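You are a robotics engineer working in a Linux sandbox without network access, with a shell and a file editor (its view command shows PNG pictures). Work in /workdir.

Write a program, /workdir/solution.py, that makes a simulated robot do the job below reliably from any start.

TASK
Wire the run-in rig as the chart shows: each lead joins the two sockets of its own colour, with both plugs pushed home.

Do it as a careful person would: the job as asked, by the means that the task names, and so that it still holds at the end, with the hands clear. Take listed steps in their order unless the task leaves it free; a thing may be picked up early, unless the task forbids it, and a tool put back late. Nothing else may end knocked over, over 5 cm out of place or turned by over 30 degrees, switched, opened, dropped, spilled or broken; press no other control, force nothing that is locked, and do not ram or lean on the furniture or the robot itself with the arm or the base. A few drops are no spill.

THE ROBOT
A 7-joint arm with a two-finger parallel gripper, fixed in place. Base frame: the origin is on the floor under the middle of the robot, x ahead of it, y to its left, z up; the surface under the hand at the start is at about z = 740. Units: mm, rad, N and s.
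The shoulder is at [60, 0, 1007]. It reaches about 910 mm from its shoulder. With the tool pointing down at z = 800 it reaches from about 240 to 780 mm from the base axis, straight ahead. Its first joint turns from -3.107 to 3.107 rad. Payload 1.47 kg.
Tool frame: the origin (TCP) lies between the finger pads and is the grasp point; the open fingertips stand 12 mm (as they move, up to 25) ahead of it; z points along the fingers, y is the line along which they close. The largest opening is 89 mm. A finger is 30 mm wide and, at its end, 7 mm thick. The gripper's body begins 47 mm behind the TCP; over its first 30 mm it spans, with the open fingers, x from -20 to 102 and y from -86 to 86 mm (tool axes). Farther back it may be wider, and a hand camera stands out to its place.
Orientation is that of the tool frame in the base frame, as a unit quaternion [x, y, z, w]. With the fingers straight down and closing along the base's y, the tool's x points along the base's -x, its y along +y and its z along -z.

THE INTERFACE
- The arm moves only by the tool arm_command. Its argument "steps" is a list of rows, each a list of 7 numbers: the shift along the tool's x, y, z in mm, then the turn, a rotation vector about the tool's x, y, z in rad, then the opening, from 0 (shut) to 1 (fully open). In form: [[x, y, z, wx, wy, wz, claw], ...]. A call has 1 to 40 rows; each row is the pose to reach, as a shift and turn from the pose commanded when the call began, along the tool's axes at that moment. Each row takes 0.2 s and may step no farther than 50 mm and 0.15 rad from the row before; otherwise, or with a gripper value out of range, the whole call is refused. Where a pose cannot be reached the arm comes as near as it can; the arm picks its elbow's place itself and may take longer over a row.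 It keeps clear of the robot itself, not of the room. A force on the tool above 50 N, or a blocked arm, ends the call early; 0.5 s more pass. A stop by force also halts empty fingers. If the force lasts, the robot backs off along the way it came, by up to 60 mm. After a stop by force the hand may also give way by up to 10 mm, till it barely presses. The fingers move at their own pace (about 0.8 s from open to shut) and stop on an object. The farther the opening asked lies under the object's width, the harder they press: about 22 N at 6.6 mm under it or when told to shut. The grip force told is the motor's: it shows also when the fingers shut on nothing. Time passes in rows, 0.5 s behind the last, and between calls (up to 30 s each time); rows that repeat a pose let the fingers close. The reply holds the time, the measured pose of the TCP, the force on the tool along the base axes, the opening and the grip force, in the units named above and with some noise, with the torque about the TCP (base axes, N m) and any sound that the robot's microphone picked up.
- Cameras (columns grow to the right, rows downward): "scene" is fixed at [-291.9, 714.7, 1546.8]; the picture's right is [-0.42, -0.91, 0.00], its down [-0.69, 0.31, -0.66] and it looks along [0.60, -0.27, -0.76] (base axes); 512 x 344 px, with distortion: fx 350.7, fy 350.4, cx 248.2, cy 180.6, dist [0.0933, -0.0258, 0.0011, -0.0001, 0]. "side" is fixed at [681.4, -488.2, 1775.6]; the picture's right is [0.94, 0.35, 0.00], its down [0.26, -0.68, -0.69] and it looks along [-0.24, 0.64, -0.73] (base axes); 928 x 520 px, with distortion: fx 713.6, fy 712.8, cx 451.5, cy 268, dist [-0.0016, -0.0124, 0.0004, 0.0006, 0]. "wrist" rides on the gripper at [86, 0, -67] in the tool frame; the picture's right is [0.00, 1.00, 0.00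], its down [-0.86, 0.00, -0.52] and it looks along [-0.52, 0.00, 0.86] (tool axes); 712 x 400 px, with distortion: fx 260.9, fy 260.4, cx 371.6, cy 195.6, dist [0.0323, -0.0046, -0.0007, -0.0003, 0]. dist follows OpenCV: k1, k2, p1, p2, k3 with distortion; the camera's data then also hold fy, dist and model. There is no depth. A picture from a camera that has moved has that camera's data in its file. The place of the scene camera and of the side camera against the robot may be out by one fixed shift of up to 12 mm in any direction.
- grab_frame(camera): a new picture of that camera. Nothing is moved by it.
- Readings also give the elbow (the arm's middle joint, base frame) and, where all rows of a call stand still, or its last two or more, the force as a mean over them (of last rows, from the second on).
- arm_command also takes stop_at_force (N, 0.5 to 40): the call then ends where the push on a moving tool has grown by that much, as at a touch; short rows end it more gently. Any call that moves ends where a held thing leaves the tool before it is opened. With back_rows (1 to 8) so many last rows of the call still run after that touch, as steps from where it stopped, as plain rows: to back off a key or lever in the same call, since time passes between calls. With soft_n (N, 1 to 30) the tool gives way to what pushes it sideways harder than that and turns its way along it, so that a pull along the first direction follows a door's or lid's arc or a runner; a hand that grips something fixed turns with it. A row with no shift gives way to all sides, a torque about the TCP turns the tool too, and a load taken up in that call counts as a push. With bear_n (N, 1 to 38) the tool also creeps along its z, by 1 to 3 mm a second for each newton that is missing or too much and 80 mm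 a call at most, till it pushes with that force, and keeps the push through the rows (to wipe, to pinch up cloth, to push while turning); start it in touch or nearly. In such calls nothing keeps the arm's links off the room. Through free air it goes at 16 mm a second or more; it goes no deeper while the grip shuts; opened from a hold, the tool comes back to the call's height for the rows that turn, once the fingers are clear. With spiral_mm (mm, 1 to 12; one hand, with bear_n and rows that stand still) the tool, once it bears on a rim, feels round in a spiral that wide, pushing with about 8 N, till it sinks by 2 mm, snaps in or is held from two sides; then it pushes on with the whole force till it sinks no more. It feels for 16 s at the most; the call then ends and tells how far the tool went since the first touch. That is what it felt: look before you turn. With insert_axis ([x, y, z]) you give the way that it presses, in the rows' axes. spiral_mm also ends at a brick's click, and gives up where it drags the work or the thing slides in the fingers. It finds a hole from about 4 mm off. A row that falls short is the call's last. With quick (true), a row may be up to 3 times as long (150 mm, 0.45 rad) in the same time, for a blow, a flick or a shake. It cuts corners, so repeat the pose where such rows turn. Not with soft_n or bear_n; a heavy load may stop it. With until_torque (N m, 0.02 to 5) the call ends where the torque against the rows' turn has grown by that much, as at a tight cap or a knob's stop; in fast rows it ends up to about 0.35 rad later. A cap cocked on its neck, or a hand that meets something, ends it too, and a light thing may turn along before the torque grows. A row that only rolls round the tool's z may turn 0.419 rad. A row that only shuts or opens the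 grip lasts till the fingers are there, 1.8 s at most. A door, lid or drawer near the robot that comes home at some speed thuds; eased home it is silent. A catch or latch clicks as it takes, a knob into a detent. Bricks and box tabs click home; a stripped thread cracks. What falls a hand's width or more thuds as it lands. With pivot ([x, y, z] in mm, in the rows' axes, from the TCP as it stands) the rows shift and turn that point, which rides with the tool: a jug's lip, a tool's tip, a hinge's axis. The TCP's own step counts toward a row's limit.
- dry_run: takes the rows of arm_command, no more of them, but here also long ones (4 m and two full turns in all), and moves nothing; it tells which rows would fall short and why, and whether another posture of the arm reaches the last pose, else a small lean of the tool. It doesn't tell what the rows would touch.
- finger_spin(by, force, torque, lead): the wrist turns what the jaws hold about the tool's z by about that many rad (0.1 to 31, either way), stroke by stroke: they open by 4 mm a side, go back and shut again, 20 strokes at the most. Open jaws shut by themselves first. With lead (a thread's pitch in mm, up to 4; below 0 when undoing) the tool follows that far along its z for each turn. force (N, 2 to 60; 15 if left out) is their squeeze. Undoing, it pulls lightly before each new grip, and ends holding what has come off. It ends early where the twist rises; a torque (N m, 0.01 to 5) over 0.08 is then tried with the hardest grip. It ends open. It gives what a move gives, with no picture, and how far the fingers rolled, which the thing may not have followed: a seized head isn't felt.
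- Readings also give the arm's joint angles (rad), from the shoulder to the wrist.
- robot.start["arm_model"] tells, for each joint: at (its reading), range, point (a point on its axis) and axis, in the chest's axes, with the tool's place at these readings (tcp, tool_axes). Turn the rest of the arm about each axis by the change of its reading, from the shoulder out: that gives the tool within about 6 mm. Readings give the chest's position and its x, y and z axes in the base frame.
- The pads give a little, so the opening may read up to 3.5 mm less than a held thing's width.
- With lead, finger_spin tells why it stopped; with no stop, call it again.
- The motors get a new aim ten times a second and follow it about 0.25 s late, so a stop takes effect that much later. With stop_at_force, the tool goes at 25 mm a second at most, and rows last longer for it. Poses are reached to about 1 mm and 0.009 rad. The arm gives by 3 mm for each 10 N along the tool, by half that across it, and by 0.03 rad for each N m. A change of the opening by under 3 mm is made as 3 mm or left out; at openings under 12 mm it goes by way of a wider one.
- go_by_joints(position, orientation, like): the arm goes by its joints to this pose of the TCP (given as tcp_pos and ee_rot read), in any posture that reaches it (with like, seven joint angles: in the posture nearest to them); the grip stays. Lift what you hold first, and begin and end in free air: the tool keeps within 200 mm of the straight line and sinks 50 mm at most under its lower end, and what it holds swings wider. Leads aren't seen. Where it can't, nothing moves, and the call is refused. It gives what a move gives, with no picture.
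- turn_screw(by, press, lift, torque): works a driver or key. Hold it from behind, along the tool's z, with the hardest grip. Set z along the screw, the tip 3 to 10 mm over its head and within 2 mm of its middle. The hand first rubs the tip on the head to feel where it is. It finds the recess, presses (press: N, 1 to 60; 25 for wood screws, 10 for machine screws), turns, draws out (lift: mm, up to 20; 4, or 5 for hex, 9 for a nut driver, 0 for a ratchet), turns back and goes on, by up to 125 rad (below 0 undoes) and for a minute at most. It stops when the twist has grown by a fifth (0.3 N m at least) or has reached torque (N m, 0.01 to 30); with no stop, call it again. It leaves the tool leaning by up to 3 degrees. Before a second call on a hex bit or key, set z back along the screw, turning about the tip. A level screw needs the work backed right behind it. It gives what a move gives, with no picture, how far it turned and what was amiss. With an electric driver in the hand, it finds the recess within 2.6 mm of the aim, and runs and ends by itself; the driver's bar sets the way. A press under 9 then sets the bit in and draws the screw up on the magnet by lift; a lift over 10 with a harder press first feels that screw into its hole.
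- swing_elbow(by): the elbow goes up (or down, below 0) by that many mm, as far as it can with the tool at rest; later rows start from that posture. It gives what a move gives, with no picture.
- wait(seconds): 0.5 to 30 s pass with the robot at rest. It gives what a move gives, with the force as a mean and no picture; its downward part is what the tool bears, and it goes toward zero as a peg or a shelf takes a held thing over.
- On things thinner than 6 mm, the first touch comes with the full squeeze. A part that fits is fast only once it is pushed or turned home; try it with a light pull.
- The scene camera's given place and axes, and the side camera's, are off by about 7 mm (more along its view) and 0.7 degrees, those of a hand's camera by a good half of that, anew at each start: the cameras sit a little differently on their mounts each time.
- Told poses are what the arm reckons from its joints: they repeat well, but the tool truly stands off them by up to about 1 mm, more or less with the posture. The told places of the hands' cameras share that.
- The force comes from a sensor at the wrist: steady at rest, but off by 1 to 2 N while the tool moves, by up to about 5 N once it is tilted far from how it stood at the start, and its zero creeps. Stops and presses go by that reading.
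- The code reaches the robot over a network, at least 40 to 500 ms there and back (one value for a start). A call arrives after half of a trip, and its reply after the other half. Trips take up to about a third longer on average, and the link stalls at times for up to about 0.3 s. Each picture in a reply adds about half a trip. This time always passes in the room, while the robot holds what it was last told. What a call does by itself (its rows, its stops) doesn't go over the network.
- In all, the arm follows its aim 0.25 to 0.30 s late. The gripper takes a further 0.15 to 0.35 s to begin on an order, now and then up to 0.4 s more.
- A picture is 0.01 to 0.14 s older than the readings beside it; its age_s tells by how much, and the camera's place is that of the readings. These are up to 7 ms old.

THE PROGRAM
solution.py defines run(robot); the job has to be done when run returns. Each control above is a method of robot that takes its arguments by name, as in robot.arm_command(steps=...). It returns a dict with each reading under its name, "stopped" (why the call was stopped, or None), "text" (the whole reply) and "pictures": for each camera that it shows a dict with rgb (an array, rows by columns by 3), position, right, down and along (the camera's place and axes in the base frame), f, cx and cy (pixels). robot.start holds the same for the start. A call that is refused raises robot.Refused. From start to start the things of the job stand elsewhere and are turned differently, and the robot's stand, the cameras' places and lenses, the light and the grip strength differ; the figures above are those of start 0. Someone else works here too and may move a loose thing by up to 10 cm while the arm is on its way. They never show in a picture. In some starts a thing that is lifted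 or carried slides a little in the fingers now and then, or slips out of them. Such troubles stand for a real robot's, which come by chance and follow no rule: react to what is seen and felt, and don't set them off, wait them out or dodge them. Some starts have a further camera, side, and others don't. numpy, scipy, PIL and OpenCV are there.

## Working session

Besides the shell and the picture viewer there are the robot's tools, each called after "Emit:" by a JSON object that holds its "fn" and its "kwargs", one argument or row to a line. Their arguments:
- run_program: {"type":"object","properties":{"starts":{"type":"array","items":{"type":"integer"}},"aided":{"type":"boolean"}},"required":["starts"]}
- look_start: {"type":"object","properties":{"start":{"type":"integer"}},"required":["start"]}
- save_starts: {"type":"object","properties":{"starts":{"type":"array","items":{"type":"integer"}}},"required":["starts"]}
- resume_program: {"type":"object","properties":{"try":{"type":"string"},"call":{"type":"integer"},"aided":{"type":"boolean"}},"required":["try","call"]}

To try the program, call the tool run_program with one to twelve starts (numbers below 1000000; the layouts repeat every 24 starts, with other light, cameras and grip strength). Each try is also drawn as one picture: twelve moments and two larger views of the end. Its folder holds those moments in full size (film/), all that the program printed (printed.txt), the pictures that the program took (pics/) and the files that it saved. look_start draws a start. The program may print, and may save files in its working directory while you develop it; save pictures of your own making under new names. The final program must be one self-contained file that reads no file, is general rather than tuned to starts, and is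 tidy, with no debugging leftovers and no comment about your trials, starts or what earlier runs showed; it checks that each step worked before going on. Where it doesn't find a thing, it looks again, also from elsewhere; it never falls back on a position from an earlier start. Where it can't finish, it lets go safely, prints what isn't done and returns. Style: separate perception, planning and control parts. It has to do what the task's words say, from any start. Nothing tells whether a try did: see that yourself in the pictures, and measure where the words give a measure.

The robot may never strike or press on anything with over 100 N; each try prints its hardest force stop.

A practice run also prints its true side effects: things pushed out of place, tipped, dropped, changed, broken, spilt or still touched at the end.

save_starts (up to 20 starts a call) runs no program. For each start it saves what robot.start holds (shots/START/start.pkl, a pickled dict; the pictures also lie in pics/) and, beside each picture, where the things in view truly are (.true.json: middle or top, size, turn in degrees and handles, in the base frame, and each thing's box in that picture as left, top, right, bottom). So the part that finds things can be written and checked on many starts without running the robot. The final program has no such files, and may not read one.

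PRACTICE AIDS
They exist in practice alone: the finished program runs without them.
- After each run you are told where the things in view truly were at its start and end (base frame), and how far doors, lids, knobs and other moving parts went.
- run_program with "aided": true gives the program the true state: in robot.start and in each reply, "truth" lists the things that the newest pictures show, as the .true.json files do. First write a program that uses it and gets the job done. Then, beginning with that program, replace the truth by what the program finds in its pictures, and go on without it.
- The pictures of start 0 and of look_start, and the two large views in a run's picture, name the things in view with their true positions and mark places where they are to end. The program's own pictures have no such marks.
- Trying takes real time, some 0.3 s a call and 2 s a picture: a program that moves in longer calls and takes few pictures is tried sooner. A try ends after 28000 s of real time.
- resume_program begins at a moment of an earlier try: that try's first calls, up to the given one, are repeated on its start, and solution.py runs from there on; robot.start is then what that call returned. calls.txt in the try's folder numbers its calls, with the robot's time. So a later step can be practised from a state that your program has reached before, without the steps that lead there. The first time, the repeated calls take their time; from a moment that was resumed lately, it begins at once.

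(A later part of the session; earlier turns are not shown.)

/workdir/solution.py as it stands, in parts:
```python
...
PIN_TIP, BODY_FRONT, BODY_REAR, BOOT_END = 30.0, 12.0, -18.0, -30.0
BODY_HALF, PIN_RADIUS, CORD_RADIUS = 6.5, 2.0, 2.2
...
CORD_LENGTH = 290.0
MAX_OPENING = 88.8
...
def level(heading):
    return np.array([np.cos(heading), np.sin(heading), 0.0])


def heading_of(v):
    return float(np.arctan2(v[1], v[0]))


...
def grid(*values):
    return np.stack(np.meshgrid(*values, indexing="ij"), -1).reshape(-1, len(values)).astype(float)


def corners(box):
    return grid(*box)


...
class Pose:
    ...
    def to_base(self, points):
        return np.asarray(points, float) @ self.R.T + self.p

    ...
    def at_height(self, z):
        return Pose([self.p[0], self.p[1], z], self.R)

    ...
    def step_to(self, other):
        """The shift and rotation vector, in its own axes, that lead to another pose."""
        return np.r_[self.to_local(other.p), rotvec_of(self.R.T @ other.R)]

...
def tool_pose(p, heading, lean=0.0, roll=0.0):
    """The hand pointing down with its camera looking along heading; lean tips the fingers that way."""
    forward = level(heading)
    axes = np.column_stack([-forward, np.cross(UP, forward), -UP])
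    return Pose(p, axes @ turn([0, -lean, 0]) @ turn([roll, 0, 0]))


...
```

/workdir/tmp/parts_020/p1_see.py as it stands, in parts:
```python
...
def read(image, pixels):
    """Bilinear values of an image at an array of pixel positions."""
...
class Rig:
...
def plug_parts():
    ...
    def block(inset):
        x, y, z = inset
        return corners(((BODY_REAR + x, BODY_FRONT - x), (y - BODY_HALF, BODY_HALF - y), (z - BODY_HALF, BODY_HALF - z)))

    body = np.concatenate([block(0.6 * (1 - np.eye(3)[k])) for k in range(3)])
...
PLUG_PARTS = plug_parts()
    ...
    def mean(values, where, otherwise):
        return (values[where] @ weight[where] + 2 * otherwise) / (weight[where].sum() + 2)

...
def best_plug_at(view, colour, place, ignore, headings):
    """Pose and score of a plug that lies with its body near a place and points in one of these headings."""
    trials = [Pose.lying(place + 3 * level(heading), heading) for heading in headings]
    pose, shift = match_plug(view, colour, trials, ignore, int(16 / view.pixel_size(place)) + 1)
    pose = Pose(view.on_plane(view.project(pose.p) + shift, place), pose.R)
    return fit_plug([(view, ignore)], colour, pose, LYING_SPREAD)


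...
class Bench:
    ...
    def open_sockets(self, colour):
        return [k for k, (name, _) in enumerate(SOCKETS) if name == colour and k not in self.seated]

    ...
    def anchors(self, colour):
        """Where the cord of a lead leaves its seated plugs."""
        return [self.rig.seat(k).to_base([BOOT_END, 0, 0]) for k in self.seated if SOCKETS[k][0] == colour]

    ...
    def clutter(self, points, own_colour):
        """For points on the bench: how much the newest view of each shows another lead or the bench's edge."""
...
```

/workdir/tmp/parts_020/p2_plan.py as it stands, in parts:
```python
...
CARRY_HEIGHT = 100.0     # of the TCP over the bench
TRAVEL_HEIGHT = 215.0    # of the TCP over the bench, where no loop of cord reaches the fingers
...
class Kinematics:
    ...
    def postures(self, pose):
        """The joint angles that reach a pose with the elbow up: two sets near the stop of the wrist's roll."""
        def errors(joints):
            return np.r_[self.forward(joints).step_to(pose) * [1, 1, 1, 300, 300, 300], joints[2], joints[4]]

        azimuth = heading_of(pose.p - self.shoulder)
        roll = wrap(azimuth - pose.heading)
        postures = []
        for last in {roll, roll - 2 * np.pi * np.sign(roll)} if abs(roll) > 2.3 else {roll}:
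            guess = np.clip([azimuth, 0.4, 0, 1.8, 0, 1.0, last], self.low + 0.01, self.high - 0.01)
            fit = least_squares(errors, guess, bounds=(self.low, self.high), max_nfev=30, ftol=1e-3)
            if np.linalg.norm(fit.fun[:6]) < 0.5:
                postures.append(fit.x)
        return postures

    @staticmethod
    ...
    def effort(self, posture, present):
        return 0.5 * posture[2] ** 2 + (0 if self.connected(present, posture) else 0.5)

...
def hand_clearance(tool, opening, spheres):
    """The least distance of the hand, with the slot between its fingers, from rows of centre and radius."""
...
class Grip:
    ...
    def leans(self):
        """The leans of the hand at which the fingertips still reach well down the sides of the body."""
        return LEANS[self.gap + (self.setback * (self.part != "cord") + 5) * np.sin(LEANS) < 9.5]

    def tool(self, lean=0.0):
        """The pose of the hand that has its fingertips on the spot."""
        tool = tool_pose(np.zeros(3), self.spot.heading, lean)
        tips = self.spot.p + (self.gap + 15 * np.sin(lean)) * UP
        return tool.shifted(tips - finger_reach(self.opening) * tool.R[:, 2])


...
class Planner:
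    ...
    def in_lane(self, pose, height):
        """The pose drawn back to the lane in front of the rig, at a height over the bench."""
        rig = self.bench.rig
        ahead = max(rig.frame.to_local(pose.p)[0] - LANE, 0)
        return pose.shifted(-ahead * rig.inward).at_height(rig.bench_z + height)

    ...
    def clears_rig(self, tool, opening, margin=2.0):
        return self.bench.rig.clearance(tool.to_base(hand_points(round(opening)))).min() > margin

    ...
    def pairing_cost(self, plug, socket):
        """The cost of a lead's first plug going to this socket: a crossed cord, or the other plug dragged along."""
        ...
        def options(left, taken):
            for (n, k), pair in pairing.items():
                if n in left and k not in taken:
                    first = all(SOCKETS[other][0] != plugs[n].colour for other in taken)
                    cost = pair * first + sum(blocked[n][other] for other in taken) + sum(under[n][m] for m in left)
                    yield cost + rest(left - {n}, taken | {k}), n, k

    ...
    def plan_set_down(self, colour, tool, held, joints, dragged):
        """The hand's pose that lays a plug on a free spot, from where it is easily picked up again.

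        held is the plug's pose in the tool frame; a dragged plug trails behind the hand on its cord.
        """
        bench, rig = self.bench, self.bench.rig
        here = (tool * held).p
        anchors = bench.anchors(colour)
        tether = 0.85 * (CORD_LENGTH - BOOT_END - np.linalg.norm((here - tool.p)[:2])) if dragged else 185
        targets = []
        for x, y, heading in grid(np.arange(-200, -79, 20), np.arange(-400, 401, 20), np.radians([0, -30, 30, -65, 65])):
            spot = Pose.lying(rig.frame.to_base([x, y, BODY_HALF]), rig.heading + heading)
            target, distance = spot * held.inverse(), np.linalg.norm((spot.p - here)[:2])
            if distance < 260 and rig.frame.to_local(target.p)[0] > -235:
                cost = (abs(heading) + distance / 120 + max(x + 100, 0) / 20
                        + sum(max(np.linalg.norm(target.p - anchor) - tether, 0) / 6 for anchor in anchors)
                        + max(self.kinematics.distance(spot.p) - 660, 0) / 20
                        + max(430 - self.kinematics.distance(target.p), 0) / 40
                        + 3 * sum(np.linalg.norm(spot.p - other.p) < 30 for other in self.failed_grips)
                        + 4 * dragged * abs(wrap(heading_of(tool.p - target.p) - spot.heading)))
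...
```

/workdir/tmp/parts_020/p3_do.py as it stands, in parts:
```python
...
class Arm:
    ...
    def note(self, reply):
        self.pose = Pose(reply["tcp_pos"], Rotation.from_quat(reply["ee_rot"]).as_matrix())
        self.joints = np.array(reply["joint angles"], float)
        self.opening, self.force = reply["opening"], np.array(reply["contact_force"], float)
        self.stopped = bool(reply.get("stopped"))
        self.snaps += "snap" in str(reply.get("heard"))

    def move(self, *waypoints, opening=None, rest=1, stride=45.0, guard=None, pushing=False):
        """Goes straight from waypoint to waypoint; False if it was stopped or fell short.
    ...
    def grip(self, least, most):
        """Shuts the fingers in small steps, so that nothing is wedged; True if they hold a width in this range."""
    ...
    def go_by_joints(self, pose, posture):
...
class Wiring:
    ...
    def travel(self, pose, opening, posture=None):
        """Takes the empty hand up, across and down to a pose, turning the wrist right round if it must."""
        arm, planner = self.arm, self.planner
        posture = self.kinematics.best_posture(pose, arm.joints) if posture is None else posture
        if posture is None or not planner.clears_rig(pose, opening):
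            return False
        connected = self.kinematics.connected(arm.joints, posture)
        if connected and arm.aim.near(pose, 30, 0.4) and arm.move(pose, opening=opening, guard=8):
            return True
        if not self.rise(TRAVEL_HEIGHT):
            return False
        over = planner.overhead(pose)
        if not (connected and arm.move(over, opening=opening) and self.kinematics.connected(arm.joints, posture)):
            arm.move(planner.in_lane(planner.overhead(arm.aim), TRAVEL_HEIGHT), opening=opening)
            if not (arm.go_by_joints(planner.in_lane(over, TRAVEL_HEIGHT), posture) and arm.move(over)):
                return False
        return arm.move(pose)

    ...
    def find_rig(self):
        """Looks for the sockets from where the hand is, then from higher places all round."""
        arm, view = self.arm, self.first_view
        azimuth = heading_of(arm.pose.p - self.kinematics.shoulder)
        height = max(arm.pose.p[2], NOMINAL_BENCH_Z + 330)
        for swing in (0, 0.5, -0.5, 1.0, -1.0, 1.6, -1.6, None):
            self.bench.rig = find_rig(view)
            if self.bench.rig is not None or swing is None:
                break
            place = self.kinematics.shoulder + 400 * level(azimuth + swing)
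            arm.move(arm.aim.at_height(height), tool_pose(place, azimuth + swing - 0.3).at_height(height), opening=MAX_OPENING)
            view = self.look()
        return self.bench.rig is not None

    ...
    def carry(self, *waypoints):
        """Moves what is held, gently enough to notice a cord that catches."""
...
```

```bash
cd /workdir && sed -n 380,720p parts/p1_see.py
```

```text
        body, pin = outline_distances(view, pose, pixels)
        outside = np.minimum(body, pin)
        rim = (outside > 0.7) & (outside < 3.5) & ~behind_boot(view, pose, pixels)
        on_pin = (pin < 0) & (body > 0)
        low, high = pixels[0, 0] - reach, pixels[-1, -1] + reach
        area = np.stack(np.meshgrid(np.arange(low[0], high[0] + 1), np.arange(low[1], high[1] + 1)), -1)
        own, brass, weight = evidence_at(view, colour, area, ignore)
        terms = (((own - 0.5) * weight, (body < 0) * 1.0 - rim), ((brass - 0.4) * weight, 2.0 * on_pin))
        match = sum(cv2.matchTemplate(image.astype(np.float32), mask.astype(np.float32), cv2.TM_CCORR)
                    for image, mask in terms) / np.sum((body < 0) | rim)
        _, score, _, corner = cv2.minMaxLoc(match)
        if score > best[0]:
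            best = (score, pose, np.array(corner) - reach)
    return best[1], best[2]


class Plug:
    """A loose plug as last seen, with the course of its cord; its trust fades when it may have moved."""

    def __init__(self, colour, pose, score, view, ignore):
        self.colour, self.pose, self.trust, self.view = colour, pose, score, view
        self.pixel_size = float(np.linalg.norm(pose.p - view.camera.p) / view.focal[0])
        margin = 0.7 + 2 * self.pixel_size
        body, pin = (np.array([-1, 1]) * (half + margin) for half in (BODY_HALF, PIN_RADIUS))
        self.not_others = ignore | view.cover(pose, [((BODY_FRONT, PIN_TIP + 2), pin, pin)])
        self.not_own = ignore | view.cover(pose, [((BOOT_END, PIN_TIP + 2), body, body)])
        self.cord = trace_cord(view, colour, pose, ignore)

    def cords_at(self, points, colours):
        """From 0 to 1: whether its picture shows a cord of one of these colours at any of the points."""
        view = self.view
        own = leads_at(view, points, {self.colour} & colours) * (view.sample(points, self.not_own) < 0.1)
        other = leads_at(view, points, colours - {self.colour}) * (view.sample(points, self.not_others) < 0.1)
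        return float(ramp(np.sort(np.maximum(own, other) * view.shows(points))[-3], 0.4, 0.8))

    def covered_by(self, colour):
        """The places where the lead of this colour lies over the plug or the cord behind it."""
        boot = self.pose.nudged([BOOT_END, 0, -2, 0, 0, 0])
        lines = [self.pose.to_base(grid(np.arange(BOOT_END, BODY_FRONT), [0], [2]))]
        lines += [pose.to_base(grid(np.arange(-13, 1), [0], [0])) for pose in [boot] + self.cord]
        return [line.mean(0) for line in lines if self.cords_at(line, {colour}) > 0.5]

    def under_loop(self, colours):
        """Whether its picture, taken in line with it, shows a lead of one of these colours hanging over its body."""
        over = self.pose.to_base(grid(np.arange(-24, 9, 2), (-4, 0, 4), [9]))
        return abs(self.pose.to_local(self.view.camera.p)[1]) < 25 and self.cords_at(over, colours) > 0.5


def trace_cord(view, colour, plug, ignore):
    """Poses, 10 mm apart, where the cord behind a lying plug shows; short hidden stretches are bridged."""
    own = view.maps[colour] * ~ignore
    image = np.maximum(own, 0.6 * np.max([ignore] + list(view.maps.values()), 0))
    pose = Pose.lying(plug.p - 3 * UP, plug.heading).nudged([BOOT_END, 0, 0, 0, 0, 0])
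    poses, hidden = [], 0
    for _ in range(16):
        headings = pose.heading + np.radians(np.arange(-32, 33, 4))
        rays = np.array([pose.p - np.outer(np.arange(4, 17, 3), level(heading)) for heading in headings])
        support = (view.sample(rays, image) * view.shows(rays)).mean(1)
        if support.max() < 0.5 or hidden > 3:
            break
        heading = np.average(headings, weights=ramp(support, 0.8 * support.max(), support.max()))
        pose = Pose.lying(pose.p - 10 * level(heading), heading)
        if view.sample(pose.to_base(grid([0], (-1.5, 0, 1.5), [0])), own).max() > 0.5:
            poses.append(pose)
        else:
            hidden += 1
    return poses


LYING_SPREAD = (10, 10, 0.7, 0.08, 0.03, 0.5)


def beyond_bench_work(view, rig, seated):
    """Mask of the pixels where no loose plug can show: the hand, the rig and the plugs in their sockets."""
    mask = view.hidden | view.cover(rig.frame, [((x[0] + 1.5, x[1]), y, z) for x, y, z in RIG_BOXES])
    for socket in seated:
        mask |= view.cover(rig.seat(socket), [((BOOT_END, BODY_FRONT), (-9, 9), (-9, 9))])
    return mask


def best_plug_at(view, colour, place, ignore, headings):
    """Pose and score of a plug that lies with its body near a place and points in one of these headings."""
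    trials = [Pose.lying(place + 3 * level(heading), heading) for heading in headings]
    pose, shift = match_plug(view, colour, trials, ignore, int(16 / view.pixel_size(place)) + 1)
    pose = Pose(view.on_plane(view.project(pose.p) + shift, place), pose.R)
    return fit_plug([(view, ignore)], colour, pose, LYING_SPREAD)


def find_plugs(view, rig, colours, ignore):
    """The loose plugs of these colours that a view shows."""
    plugs, plane = [], (rig.bench_z + BODY_HALF) * UP
    for colour in colours:
        thickness = cv2.distanceTransform(((view.maps[colour] > 0.5) & ~ignore).astype(np.uint8), cv2.DIST_L2, 5)
        rows, columns = np.nonzero((thickness > 1.9) & (thickness >= ndimage.maximum_filter(thickness, 9)))
        if not len(rows):
            continue
        places = view.on_plane(np.c_[columns, rows], plane)
        local = rig.frame.to_local(places)
        size = view.pixel_size(places)
        half_width = (thickness[rows, columns] - 0.5) * size
        likely = ((half_width > 3.8) & (half_width < 16) & (size < 2.2) & (rig.clearance(places) > 0)
                  & (local[:, 0] > -340) & (local[:, 0] < 160) & (np.abs(local[:, 1]) < 620))
        tried = []
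        for k in sorted(np.nonzero(likely)[0], key=lambda k: abs(half_width[k] - 7)):
            if len(tried) >= 8 or any(np.linalg.norm(places[k] - other) < 20 for other in tried):
                continue
            tried.append(places[k])
            pose, score = best_plug_at(view, colour, places[k], ignore, np.radians(np.arange(0, 360, 12)))
            if 0.3 < score < 0.9 or colour == "yellow":
                about = pose.heading + np.radians([168, 180, 192])
                pose, score = max((pose, score), best_plug_at(view, colour, places[k], ignore, about), key=lambda f: f[1])
            twin = any(p.colour == colour and np.linalg.norm(p.pose.p - pose.p) < 12 for p in plugs)
            whole = view.shows(pose.to_base([[PIN_TIP, 0, 0], [BOOT_END, 0, 0]]), 3).all()
            if score > 0.5 and whole and not twin:
                plugs.append(Plug(colour, pose, score, view, ignore))
    return plugs


def carve(views, rig):
    """For each colour, the points over the bench at which views from many places agree on a lead."""
    floor = rig.frame.to_base(grid(np.arange(-240, 60, VOXEL), np.arange(-500, 500, VOXEL), [0]))
    floor = floor[rig.clearance(floor) > 4]
    points = np.concatenate([floor + height * UP for height in np.arange(VOXEL, 100, VOXEL)])
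    votes = np.zeros((len(points), len(COLOURS) + 1), np.int8)
    for view in views:
        labels = np.argmax([view.maps[colour] for colour in COLOURS] + [np.full(view.shape, 0.25)], 0)
        telling = ~view.hidden & ~(view.cover(rig.frame, RIG_BOXES) & (labels == COLOURS.index("black")))
        seen = np.nonzero(view.shows(points))[0]
        columns, rows = np.round(view.project(points[seen])).astype(int).T
        votes[seen, labels[rows, columns]] += telling[rows, columns]
        points, votes = points[votes[:, -1] < 3], votes[votes[:, -1] < 3]
    enough = np.maximum(3 + 3 * votes[:, -1], 0.6 * votes.sum(1))
    leads = {}
    for k, colour in enumerate(COLOURS):
        found = points[votes[:, k] >= enough]
        bulk = neighbours_within(found, 25)
        leads[colour] = found[(bulk > 15) & (bulk < 1500)]
    return leads


def neighbours_within(points, radius):
    return cKDTree(points).query_ball_point(points, radius, return_length=True)


def loose_end(points):
    """Of a lead given as points: the middle of its thickest part, and poses along the lead that head that way.

    With each pose comes how clearly the lead runs level and straight there, from 0 to 1.
    """
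    tree = cKDTree(points)

    def around(place, radius):
        return points[tree.query_ball_point(place, radius)]

    end = points[np.argmax(neighbours_within(points, 14))]
    tip = end + 30 * unit(end - around(end, 70).mean(0) + 0.1 * UP)
    pieces = []
    for k in np.unique(np.round(points / 12), axis=0, return_index=True)[1]:
        middle = around(around(points[k], 12).mean(0), 12).mean(0)
        offsets = around(middle, 24)[:, :2] - middle[:2]
        (across, along), axes = np.linalg.eigh(offsets.T @ offsets / len(offsets) + np.eye(2))
        heading = heading_of(axes[:, 1]) + np.pi * (axes[:, 1] @ (tip - middle)[:2] < 0)
        pieces.append((Pose.lying(middle, heading), 1 - np.sqrt(across / along)))
    return end, pieces


def shows_body(view, colour, plug):
    """Whether the top of a plug's body shows where a plug of this colour is thought to be."""
    top = plug.to_base(grid(np.arange(-15, -4), (-3, 0, 3), [BODY_HALF]))
    return view.sample(top, view.maps[colour]).mean() > 0.35


def shows_cord(view, colour, spot):
    """Whether a narrow cord of this colour runs along a spot on the bench."""
    points = spot.to_base(grid((-10, 0, 10), np.arange(-7, 8), [CORD_RADIUS]))
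    widths = np.sum(view.sample(points, view.maps[colour]).reshape(3, -1) > 0.5, 1)
    return widths.min() > 0 and np.median(widths) < 12


def find_pin(view, plug):
    """Where the visible part of a held plug's pin begins and ends, along the axis of its supposed pose, or None."""
    along, across = np.arange(BODY_FRONT - 4, PIN_TIP + 14, 0.2), np.arange(-7, 7.01, 0.2)
    r, g, b = (view.sample(plug.to_base(grid(along, across, [0]))) / view.bench_colour).T
    brass = (r + 0.5 * g - 1.5 * b).reshape(len(along), len(across))
    offsets = np.arange(-2, 2.01, 0.1)
    middles = ramp(np.abs(across - offsets[:, None]), 2.0, 1.0)
    flanks = [ramp(np.abs(across - offsets[:, None] - side), 1.0, 0.5) for side in (-4, 4)]
    middle, *sides = (brass @ (mask / mask.sum(1, keepdims=True)).T for mask in [middles] + flanks)
    contrast = middle - np.maximum(*sides)
    column = np.argmax(np.maximum(contrast[along > BODY_FRONT + 6], 0).sum(0))
    profile = ndimage.uniform_filter1d(contrast[:, column], 5)
    peak = np.argmax(ndimage.uniform_filter1d(profile, 35))
    labels, _ = ndimage.label(profile > 0.5 * profile[peak])
    shown = along[labels == labels[peak]]
    return None if profile[peak] < 0.08 or shown[-1] > along[-3] else shown[[0, -1]]


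def refine_hold(view, colour, held):
    """The pose in the tool frame that explains where a held plug's pin shows; None if the plug sits badly.

    The fingers centre the plug, so it can only have slid, risen or pitched about them.
    """
    plug = view.tool * held
    if not shows_body(view, colour, plug):
        return None
    camera, pivot = plug.to_local(view.camera.p), held.inverse().p[0]
    ahead, above = np.array([BODY_FRONT, PIN_TIP]), np.array([BODY_HALF, 0])
    slopes = (ahead - camera[0]) / (camera[2] - above)
    expected = ahead + above * slopes + [0, PIN_RADIUS * (np.hypot(1, slopes[1]) - 1) + BLUR_GROWTH]
    if expected[0] > PIN_TIP - 4:
        return held
    seen = find_pin(view, plug)
    if seen is None:
        return None
    effects = np.c_[np.ones(2), slopes, slopes * (ahead - pivot) - above]
    gain = effects * np.square([1.2, 0.7, 0.04])
    slide, rise, pitch = gain.T @ np.linalg.solve(gain @ effects.T + 0.25 * np.eye(2), seen - expected)
    if abs(pitch) > 0.22 or abs(slide) > 6:
        return None
    return held.nudged([slide, 0, rise - pivot * pitch, 0, -pitch, 0])


def seat_gap(view, rig, socket):
    """How far the plug in a socket stands out from home, by the ends of its top; None if no plug shows there."""
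    colour, seat = SOCKETS[socket][0], rig.seat(socket)
    if not shows_body(view, colour, seat):
        return None
    centre, _ = fit_disc(view, rig.holes[socket], rig, np.radians(np.r_[-42:43:6, 138:223:6]))
    if np.linalg.norm(centre - rig.holes[socket]) < 6:
        seat = seat.shifted(centre - rig.holes[socket])
    gaps = np.arange(-2, PIN_LENGTH - 2, 0.1)

    def brightening(x):
        """How fast the picture grows brighter towards the cord, at each gap behind this place on the plug."""
        colours = view.sample(seat.to_base(grid(x - gaps, np.arange(-4, 4.1), [BODY_HALF]))).reshape(len(gaps), -1, 3)
        return np.median(ndimage.gaussian_filter1d(np.log(colours.max(-1) + 5), 8, 0, order=1, mode="nearest"), 1)

    front = brightening(BODY_FRONT)
    near = np.abs(gaps - gaps[np.argmax(front - brightening(BODY_REAR - 1))]) < 1
    return gaps[near][np.argmax(front[near])] - HOME_GAP


class Bench:
    """What is known of the rig and the leads.

    crossings holds the upper lead's colour, the lower one's and the place; phantoms the places where a closer look
    found no plug; under_loops those where the loop of a seated lead hangs over a plug.
    """

    def __init__(self):
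        self.rig, self.mount, self.colour = None, np.zeros(6), None
        self.seated, self.loose, self.views = set(), [], []
        self.crossings, self.phantoms, self.under_loops = [], [], []

    def view_of(self, picture, tool, opening):
        view = View(picture, tool, opening, self.mount)
        view.segment(bench_colour_in(view) if self.colour is None else self.colour)
        return view

    def open_sockets(self, colour):
        return [k for k, (name, _) in enumerate(SOCKETS) if name == colour and k not in self.seated]

    def loose_of(self, colour):
        return [plug for plug in self.loose if plug.colour == colour]

    def anchors(self, colour):
        """Where the cord of a lead leaves its seated plugs."""
        return [self.rig.seat(k).to_base([BOOT_END, 0, 0]) for k in self.seated if SOCKETS[k][0] == colour]

    def open_colours(self):
        return [colour for colour in COLOURS if self.open_sockets(colour)]

    def seated_colours(self):
        return {SOCKETS[k][0] for k in self.seated}

    def unseen_colours(self):
        return [colour for colour in COLOURS if len(self.loose_of(colour)) < len(self.open_sockets(colour))]

    def update(self, view, colours=COLOURS):
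        """Merges the loose plugs of a view into the known ones and returns those just seen."""
        colours = [colour for colour in colours if self.open_sockets(colour)]
        ignore = beyond_bench_work(view, self.rig, self.seated)
        self.views = [(view, ignore)] + self.views[:7]
        found = [plug for plug in find_plugs(view, self.rig, colours, ignore)
                 if all(np.linalg.norm(plug.pose.p - anchor) < CORD_LENGTH + 50 for anchor in self.anchors(plug.colour))]
        for new in found:
            new.trust *= 0.7 ** sum(np.linalg.norm(new.pose.p - place) < 15 for place in self.phantoms)
            others = set(COLOURS) - {new.colour}
            self.crossings += [(upper, new.colour, place) for upper in others for place in new.covered_by(upper)]
            if new.under_loop(others & self.seated_colours()):
                self.under_loops.append(new.pose.p)
        for colour in colours:
            plugs = [new for new in found if new.colour == colour]
            for old in self.loose_of(colour):
                self.loose.remove(old)
                same = [new for new in plugs if np.linalg.norm(new.pose.p - old.pose.p) < 25]
                ends = old.pose.to_base([[PIN_TIP, 0, 0], [0, 0, 0], [BOOT_END, 0, 0]])
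                in_sight = view.shows(ends, 5).all() and view.sample(ends, ignore).max() < 0.1
                sharp = np.linalg.norm(old.pose.p - view.camera.p) / view.focal[0] < max(1.3 * old.pixel_size, 0.9)
                if same and (sharp or same[0].trust > old.trust):
                    continue
                old.trust *= 0.6 if in_sight and sharp else 1.0
                plugs = [plug for plug in plugs if plug not in same] + [old]
            plugs = sorted((plug for plug in plugs if plug.trust > 0.3), key=lambda plug: -plug.trust)
            self.loose += plugs[:len(self.open_sockets(colour))]
        return [plug for plug in found if plug in self.loose]

    def forget(self, plug):
        if plug in self.loose:
            self.loose.remove(plug)

    def disturb(self, colour, place):
        """Notes that a lead is taken up at a place: it leaves the crossings near by, and its other plug may shift."""
        self.crossings = [(upper, lower, other) for upper, lower, other in self.crossings
                          if colour not in (upper, lower) or np.linalg.norm(other - place) > 120]
        for plug in self.loose_of(colour):
            plug.trust *= 0.75

    def clutter(self, points, own_colour):
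        """For points on the bench: how much the newest view of each shows another lead or the bench's edge."""
        values = np.full(points.shape[:-1], np.nan)
        for view, ignore in self.views:
            fresh = np.isnan(values) & view.shows(points) & (view.sample(points, ignore) < 0.1)
            values[fresh] = leads_at(view, points[fresh], set(COLOURS) - {own_colour})
        return np.nan_to_num(values, nan=0.2)


def leads_at(view, points, colours):
    """How much a view shows any of these colours at points."""
    pixels = view.project(points)
    return np.max([np.zeros(len(points))] + [read(view.maps[colour], pixels) for colour in colours], 0)
```

```bash
cd /workdir && ls runs | tail -5; ls runs/*020* | head; grep -n -B4 -A6 "REFUSED" runs/*020*/*/trace.txt | cut -c1-420 | head -80; grep -h "shut" runs/*020*/*/trace.txt | awk '{print $3,$4,$6}' | sort | uniq -c | sort -k4 | awk '{print $2,$3,$4}' | paste -sd'|' | cut -c1-2000
```

```text
020_start104
020_start106
020_start107
020_start97
020_start98
runs/020_start100:
calls.txt
film
film.png
log.pkl
pics
printed.txt
solution.py
trace.txt

grep: runs/*020*/*/trace.txt: No such file or directory
grep: runs/*020*/*/trace.txt: No such file or directory
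```

```bash
cd /workdir && awk 'length>120 {print FILENAME": "FNR": "length}' parts/p[0-3]*.py | wc -l; cat lg.sh; cat t_calls.py
```

```text
15
#!/bin/bash
cut -c1-${W:-260} runs/$1/trace.txt | grep -v "calibrate\|hole\|SOUND\|depth\|grasp\|it sank" | sed 's/    */ /g; s/\[ */[/g; s/  */ /g' | tr -d "'" | awk '/picture/{pic=$3; next} {print (pic?"p" pic " ":"") $0; pic=""}'
import pickle,sys,numpy as np
from scipy.spatial.transform import Rotation as R
np.set_printoptions(precision=0,suppress=True,linewidth=200)
L=pickle.load(open(f'/workdir/runs/{sys.argv[1]}/log.pkl','rb'))
for i in range(int(sys.argv[2]),int(sys.argv[3])):
    n,kw,r=L[i]
    if isinstance(r,str): print(i,n,'REFUSED',r[:100])
    elif 'tcp_pos' in r:
        M=R.from_quat(r['ee_rot']).as_matrix(); st=np.array(kw.get('steps',[[0]*7]))
        print(i,n[:3],r['t'],np.array(r['tcp_pos']),'h%.0f l%.0f'%(np.degrees(np.arctan2(-M[1,0],-M[0,0])),np.degrees(np.arccos(min(-M[2,2],1)))),'F',np.array(r['contact_force']),round(r['opening']),len(st),st[-1,:3],'g',kw.get('stop_at_force'),'J',np.round(np.array(r['joint angles']),1).tolist(),(r['stopped'] or '')[:60],'SHORT'*('out of reach' in r['text']))
```

```bash
cd /workdir && grep -n -B4 -A6 "REFUSED" runs/020_*/trace.txt | cut -c1-420 | head -80; grep -h "shut" runs/020_*/trace.txt | awk '{print $3,$4,$6}' | paste -sd'|' | cut -c1-2000
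```

```text
runs/020_start107/trace.txt-118- 376.1    loose  ; kept 4
runs/020_start107/trace.txt-119- 376.1    gap 9 0.1
runs/020_start107/trace.txt-120- 376.1 MOVE ('black', '[-129.6  158.     6.9] h-2', '0.95', 3) []
runs/020_start107/trace.txt-121- 376.1    pick ('body', 'set 8', 26.0, 1.5, 'lean 0', 'direct', '', '0.0 0.0 0.5', '[-0.9  3. ]')
runs/020_start107/trace.txt:122: 386.5 REFUSED go_by_joints it found no way there; nothing moved
runs/020_start107/trace.txt-123- 386.5 SETBACK could not get over a plug
runs/020_start107/trace.txt-124- 386.5 MOVE ('red', '[-37.3 184.4   7.2] h-2', '0.99', 2) []
runs/020_start107/trace.txt-125- 386.5    pick ('body', 'set 8', 26.0, 1.5, 'lean 0', 'direct', '', '0.0 0.0 0.5', '[-0.  -2.9]')
runs/020_start107/trace.txt-126- 395.9    by joints [1.473, -0.082, -0.454, 2.162, -0.04, 1.052, -2.847]
runs/020_start107/trace.txt-127- 398.7    picture 26 call 166
runs/020_start107/trace.txt-128- 398.7    loose *red [-37.1 184.6   6.9] h-2 0.99 | *red [-33.5 300.4   6.9] h-3 0.99 ; kept 2
--
runs/020_start98/trace.txt-88- 290.5    loose *red [-76.9 188.1   7.5] h-3 0.98 | *bla [-72.4 -42.1   7.1] h-8 0.84 ; kept 4
runs/020_start98/trace.txt-89- 290.5    gap 3 0.0
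runs/020_start98/trace.txt-90- 290.5 MOVE ('red', '[-76.9 188.1   7.5] h-3', '0.98', 2) []
runs/020_start98/trace.txt-91- 290.5    pick ('body', 'set 8', 26.0, 1.5, 'lean 0', 'direct', '', '0.0 0.0 0.3', '[-0.7  3. ]')
runs/020_start98/trace.txt:92: 305.0 REFUSED go_by_joints it found no way there; nothing moved
runs/020_start98/trace.txt-93- 305.0 SETBACK could not get over a plug
runs/020_start98/trace.txt-94- 305.0 MOVE ('red', '[-69.2 303.6   7.1] h-4', '0.98', 0) []
runs/020_start98/trace.txt-95- 305.0    pick ('body', 'set 8', 26.0, 1.5, 'lean 0', 'direct', '', '0.0 0.0 0.5', '[ 0.  -2.7]')
runs/020_start98/trace.txt-96- 315.4    by joints [1.473, -0.01, -0.316, 2.086, -0.005, 1.063, -2.697]
runs/020_start98/trace.txt-97- 318.0    picture 21 call 123
runs/020_start98/trace.txt-98- 318.0    loose *red [-68.5 304.2   6.7] h-4 0.99 | *red [-77.  189.    6.8] h-3 0.99 ; kept 4
12.8 True 18.1|13.2 True 18.4|12.8 True 18.2|12.8 True 21.6|12.8 True 18.7|2.8 True 21.9|12.8 True 18.3|12.8 True 18.3|12.8 True 18.3|12.8 True 18.3|12.8 True 18.2|12.8 True 18.6|12.8 True 28.3|12.8 True 27.5|12.8 True 27.9|12.8 True 27.9|12.8 True 27.7|12.8 True 27.4|12.8 True 28.3|12.8 True 28.0|13.2 True 28.1|12.8 True 28.2|13.2 True 28.4|12.9 True 18.3|12.9 True 18.2|12.9 True 18.3|12.9 True 18.2|12.9 True 18.4|12.9 True 18.2|12.9 True 21.7|12.9 True 19.6|12.9 True 18.2|2.8 True 20.6|12.9 True 21.9|12.8 True 28.0|12.8 True 28.1|12.8 True 28.0|12.8 True 27.5|12.8 True 28.1|12.8 True 27.8|12.8 True 27.8|12.8 True 28.4|12.8 True 28.0|12.8 True 28.2|2.8 True 28.7|12.8 True 28.1|12.8 True 28.2|12.8 True 27.5|12.8 True 27.4|12.8 True 27.9|12.8 True 27.8|12.8 True 27.5|12.8 True 28.4|12.8 True 27.6|12.8 True 27.4|12.8 True 27.9|12.8 True 16.3|12.8 True 16.3|13.2 True 16.2|13.2 True 17.2|12.8 True 16.0|12.8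 True 17.0|12.8 True 16.7|12.8 True 16.7|12.8 True 16.4|3.6 True 26.2|12.8 True 16.6|12.8 True 28.1|12.8 True 27.6|12.8 True 27.8|12.8 True 28.2|12.8 True 27.8|12.8 True 27.8|12.8 True 28.0|12.8 True 27.6|12.8 True 27.9|12.8 True 28.5|12.8 True 28.3|12.9 True 26.6|12.9 True 26.7|12.9 True 27.5|12.9 True 26.5|12.9 True 27.3|12.9 True 27.3|12.9 True 26.7|3.0 True 26.9|12.9 True 27.6|12.9 True 26.6|12.9 True 26.8
```

```bash
cd /workdir && awk 'length>120 {print FILENAME":"FNR":"length": "$0}' parts/p[0-3]*.py
```

```text
parts/p1_see.py:272:121:         return corners(((BODY_REAR + x, BODY_FRONT - x), (y - BODY_HALF, BODY_HALF - y), (z - BODY_HALF, BODY_HALF - z)))
parts/p1_see.py:490:122:                 pose, score = max((pose, score), best_plug_at(view, colour, places[k], ignore, about), key=lambda f: f[1])
parts/p1_see.py:664:121:                  if all(np.linalg.norm(plug.pose.p - anchor) < CORD_LENGTH + 50 for anchor in self.anchors(plug.colour))]
parts/p2_plan.py:140:121:         self.grip, self.tool, self.posture, self.direct, self.ready, self.cost = grip, tool, posture, direct, ready, cost
parts/p2_plan.py:156:121:             options += [(abs(swing) + kinematics.effort(posture, joints), pose) for posture in kinematics.postures(pose)]
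parts/p2_plan.py:190:121:         """Notes the cost of the cords that lie or hang where the fingers go; a shallow grip stays above those beside."""
parts/p2_plan.py:209:123:             grip.least_lean = next((lean for lean in grip.leans() if self.clears_rig(grip.tool(lean), grip.opening)), None)
parts/p2_plan.py:296:127:         pairing = {(n, k): self.pairing_cost(plug, k) for n, plug in enumerate(plugs) for k in bench.open_sockets(plug.colour)}
parts/p2_plan.py:335:128:                     cost = grip.cost + 5 * (lean - grip.least_lean) + kinematics.effort(posture, joints) + loyalty * (not ready)
parts/p2_plan.py:353:121:         for x, y, heading in grid(np.arange(-200, -79, 20), np.arange(-400, 401, 20), np.radians([0, -30, 30, -65, 65])):
parts/p2_plan.py:369:124:             return (50 * bench.clutter(spot.to_base(area), colour).mean() + 5 * (hand_clearance(target, 40, neighbours) < 3)
parts/p3_do.py:44:125:             reply = self.robot.arm_command(steps=[self.aim.step_to(pose).tolist() + [self.claw] for pose in part], **options)
parts/p3_do.py:162:127:             arm.move(arm.aim.at_height(height), tool_pose(place, azimuth + swing - 0.3).at_height(height), opening=MAX_OPENING)
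parts/p3_do.py:271:128:         return self.carry(raised, drawn, drawn.at_height(rig.bench_z + CARRY_HEIGHT), self.planner.in_lane(drawn, CARRY_HEIGHT))
parts/p3_do.py:478:123:         return [f"{colour} socket {k + 1} of 10 has " + ("no plug" if k not in bench.seated else "a plug that is not home")
```

```bash
cd /workdir && python3 - <<'EOF'
def sub(path, pairs):
    s = open(path).read()
    for a, b in pairs:
        assert s.count(a) == 1, (path, a, s.count(a))
        s = s.replace(a, b)
    open(path, 'w').write(s)

sub('parts/p1_see.py', [
("""        x, y, z = inset
        return corners(((BODY_REAR + x, BODY_FRONT - x), (y - BODY_HALF, BODY_HALF - y), (z - BODY_HALF, BODY_HALF - z)))
""", """        x, y, z = inset - [0, BODY_HALF, BODY_HALF]
        return corners(((BODY_REAR + x, BODY_FRONT - x), (y, -y), (z, -z)))
"""),
("""                about = pose.heading + np.radians([168, 180, 192])
                pose, score = max((pose, score), best_plug_at(view, colour, places[k], ignore, about), key=lambda f: f[1])
""", """                turned = best_plug_at(view, colour, places[k], ignore, pose.heading + np.radians([168, 180, 192]))
                pose, score = max((pose, score), turned, key=lambda fit: fit[1])
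"""),
("""                 if all(np.linalg.norm(plug.pose.p - anchor) < CORD_LENGTH + 50 for anchor in self.anchors(plug.colour))]
""", """                 if all(np.linalg.norm(plug.pose.p - end) < CORD_LENGTH + 50 for end in self.anchors(plug.colour))]
"""),
])
sub('parts/p2_plan.py', [
("""        self.grip, self.tool, self.posture, self.direct, self.ready, self.cost = grip, tool, posture, direct, ready, cost
""", """        self.grip, self.tool, self.posture = grip, tool, posture
        self.direct, self.ready, self.cost = direct, ready, cost
"""),
("""            options += [(abs(swing) + kinematics.effort(posture, joints), pose) for posture in kinematics.postures(pose)]
""", """            for posture in kinematics.postures(pose):
                options.append((abs(swing) + kinematics.effort(posture, joints), pose))
"""),
('''"""Notes the cost of the cords that lie or hang where the fingers go; a shallow grip stays above those beside."""''',
 '''"""Notes the cost of cords that lie or hang where the fingers go; a shallow grip stays above those beside."""'''),
("""            grip.least_lean = next((lean for lean in grip.leans() if self.clears_rig(grip.tool(lean), grip.opening)), None)
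""", """            leans = (lean for lean in grip.leans() if self.clears_rig(grip.tool(lean), grip.opening))
            grip.least_lean = next(leans, None)
"""),
("""        pairing = {(n, k): self.pairing_cost(plug, k) for n, plug in enumerate(plugs) for k in bench.open_sockets(plug.colour)}
""", """        pairing = {(n, k): self.pairing_cost(plug, k)
                   for n, plug in enumerate(plugs) for k in bench.open_sockets(plug.colour)}
"""),
("""                    cost = grip.cost + 5 * (lean - grip.least_lean) + kinematics.effort(posture, joints) + loyalty * (not ready)
""", """                    cost = grip.cost + 5 * (lean - grip.least_lean) + loyalty * (not ready)
                    cost += kinematics.effort(posture, joints)
"""),
("""        targets = []
        for x, y, heading in grid(np.arange(-200, -79, 20), np.arange(-400, 401, 20), np.radians([0, -30, 30, -65, 65])):
""", """        headings, targets = np.radians([0, -30, 30, -65, 65]), []
        for x, y, heading in grid(np.arange(-200, -79, 20), np.arange(-400, 401, 20), headings):
"""),
("""            return (50 * bench.clutter(spot.to_base(area), colour).mean() + 5 * (hand_clearance(target, 40, neighbours) < 3)
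""", """            return (50 * bench.clutter(spot.to_base(area), colour).mean()
                    + 5 * (hand_clearance(target, 40, neighbours) < 3)
"""),
("""            guess = np.clip([azimuth, 0.4, 0, 1.8, 0, 1.0, last], self.low + 0.01, self.high - 0.01)
            fit = least_squares(errors, guess, bounds=(self.low, self.high), max_nfev=30, ftol=1e-3)
            if np.linalg.norm(fit.fun[:6]) < 0.5:
                postures.append(fit.x)
        return postures
""", """            guess = self.plain_posture(azimuth, last)
            fit = least_squares(errors, guess, bounds=(self.low, self.high), max_nfev=30, ftol=1e-3)
            if np.linalg.norm(fit.fun[:6]) < 0.5:
                postures.append(fit.x)
        return postures

    def plain_posture(self, azimuth, roll):
        return np.clip([azimuth, 0.4, 0, 1.8, 0, 1.0, roll], self.low + 0.01, self.high - 0.01)

    def eased(self, pose, posture):
        \"\"\"A pose and posture at the same place that keep the wrist's roll farther from its stop.\"\"\"
        azimuth, roll = heading_of(pose.p - self.shoulder), np.clip(posture[6], -2.2, 2.2)
        return tool_pose(pose.p, azimuth - roll), self.plain_posture(azimuth, roll)
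"""),
])
sub('parts/p3_do.py', [
("""            reply = self.robot.arm_command(steps=[self.aim.step_to(pose).tolist() + [self.claw] for pose in part], **options)
            self.note(reply)
""", """            rows = [self.aim.step_to(pose).tolist() + [self.claw] for pose in part]
            self.note(self.robot.arm_command(steps=rows, **options))
"""),
("""            place = self.kinematics.shoulder + 400 * level(azimuth + swing)
            arm.move(arm.aim.at_height(height), tool_pose(place, azimuth + swing - 0.3).at_height(height), opening=MAX_OPENING)
""", """            lookout = tool_pose(self.kinematics.shoulder + 400 * level(azimuth + swing), azimuth + swing - 0.3)
            arm.move(arm.aim.at_height(height), lookout.at_height(height), opening=MAX_OPENING)
"""),
("""        return self.carry(raised, drawn, drawn.at_height(rig.bench_z + CARRY_HEIGHT), self.planner.in_lane(drawn, CARRY_HEIGHT))
""", """        up = drawn.at_height(rig.bench_z + CARRY_HEIGHT)
        return self.carry(raised, drawn, up, self.planner.in_lane(up, CARRY_HEIGHT))
"""),
("""        return [f"{colour} socket {k + 1} of 10 has " + ("no plug" if k not in bench.seated else "a plug that is not home")
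""", """        return [f"{colour} socket {k + 1} of 10 has " + ("a plug that is not home" if k in bench.seated else "no plug")
"""),
("""            if not (arm.go_by_joints(planner.in_lane(over, TRAVEL_HEIGHT), posture) and arm.move(over)):
                return False
""", """            gate = planner.in_lane(over, TRAVEL_HEIGHT)
            turned = arm.go_by_joints(gate, posture) or arm.go_by_joints(*self.kinematics.eased(gate, posture))
            if not (turned and arm.move(over)):
                return False
"""),
])
EOF
awk 'length>120 {print FILENAME":"FNR":"length": "$0}' parts/p[0-3]*.py; ./build.sh dev; python3 -c "
import solution as s, numpy as np
print(s.PLUG_PARTS[0][:9])"; cd /workdir; python3 -m pyflakes solution.py 2>&1 | head
```

```text
1816 solution.py
[[-18.   -5.9  -5.9]
 [-18.   -5.9   5.9]
 [-18.    5.9  -5.9]
 [-18.    5.9   5.9]
 [ 12.   -5.9  -5.9]
 [ 12.   -5.9   5.9]
 [ 12.    5.9  -5.9]
 [ 12.    5.9   5.9]
 [-17.4  -6.5  -5.9]]
python3.13: No module named pyflakes
```

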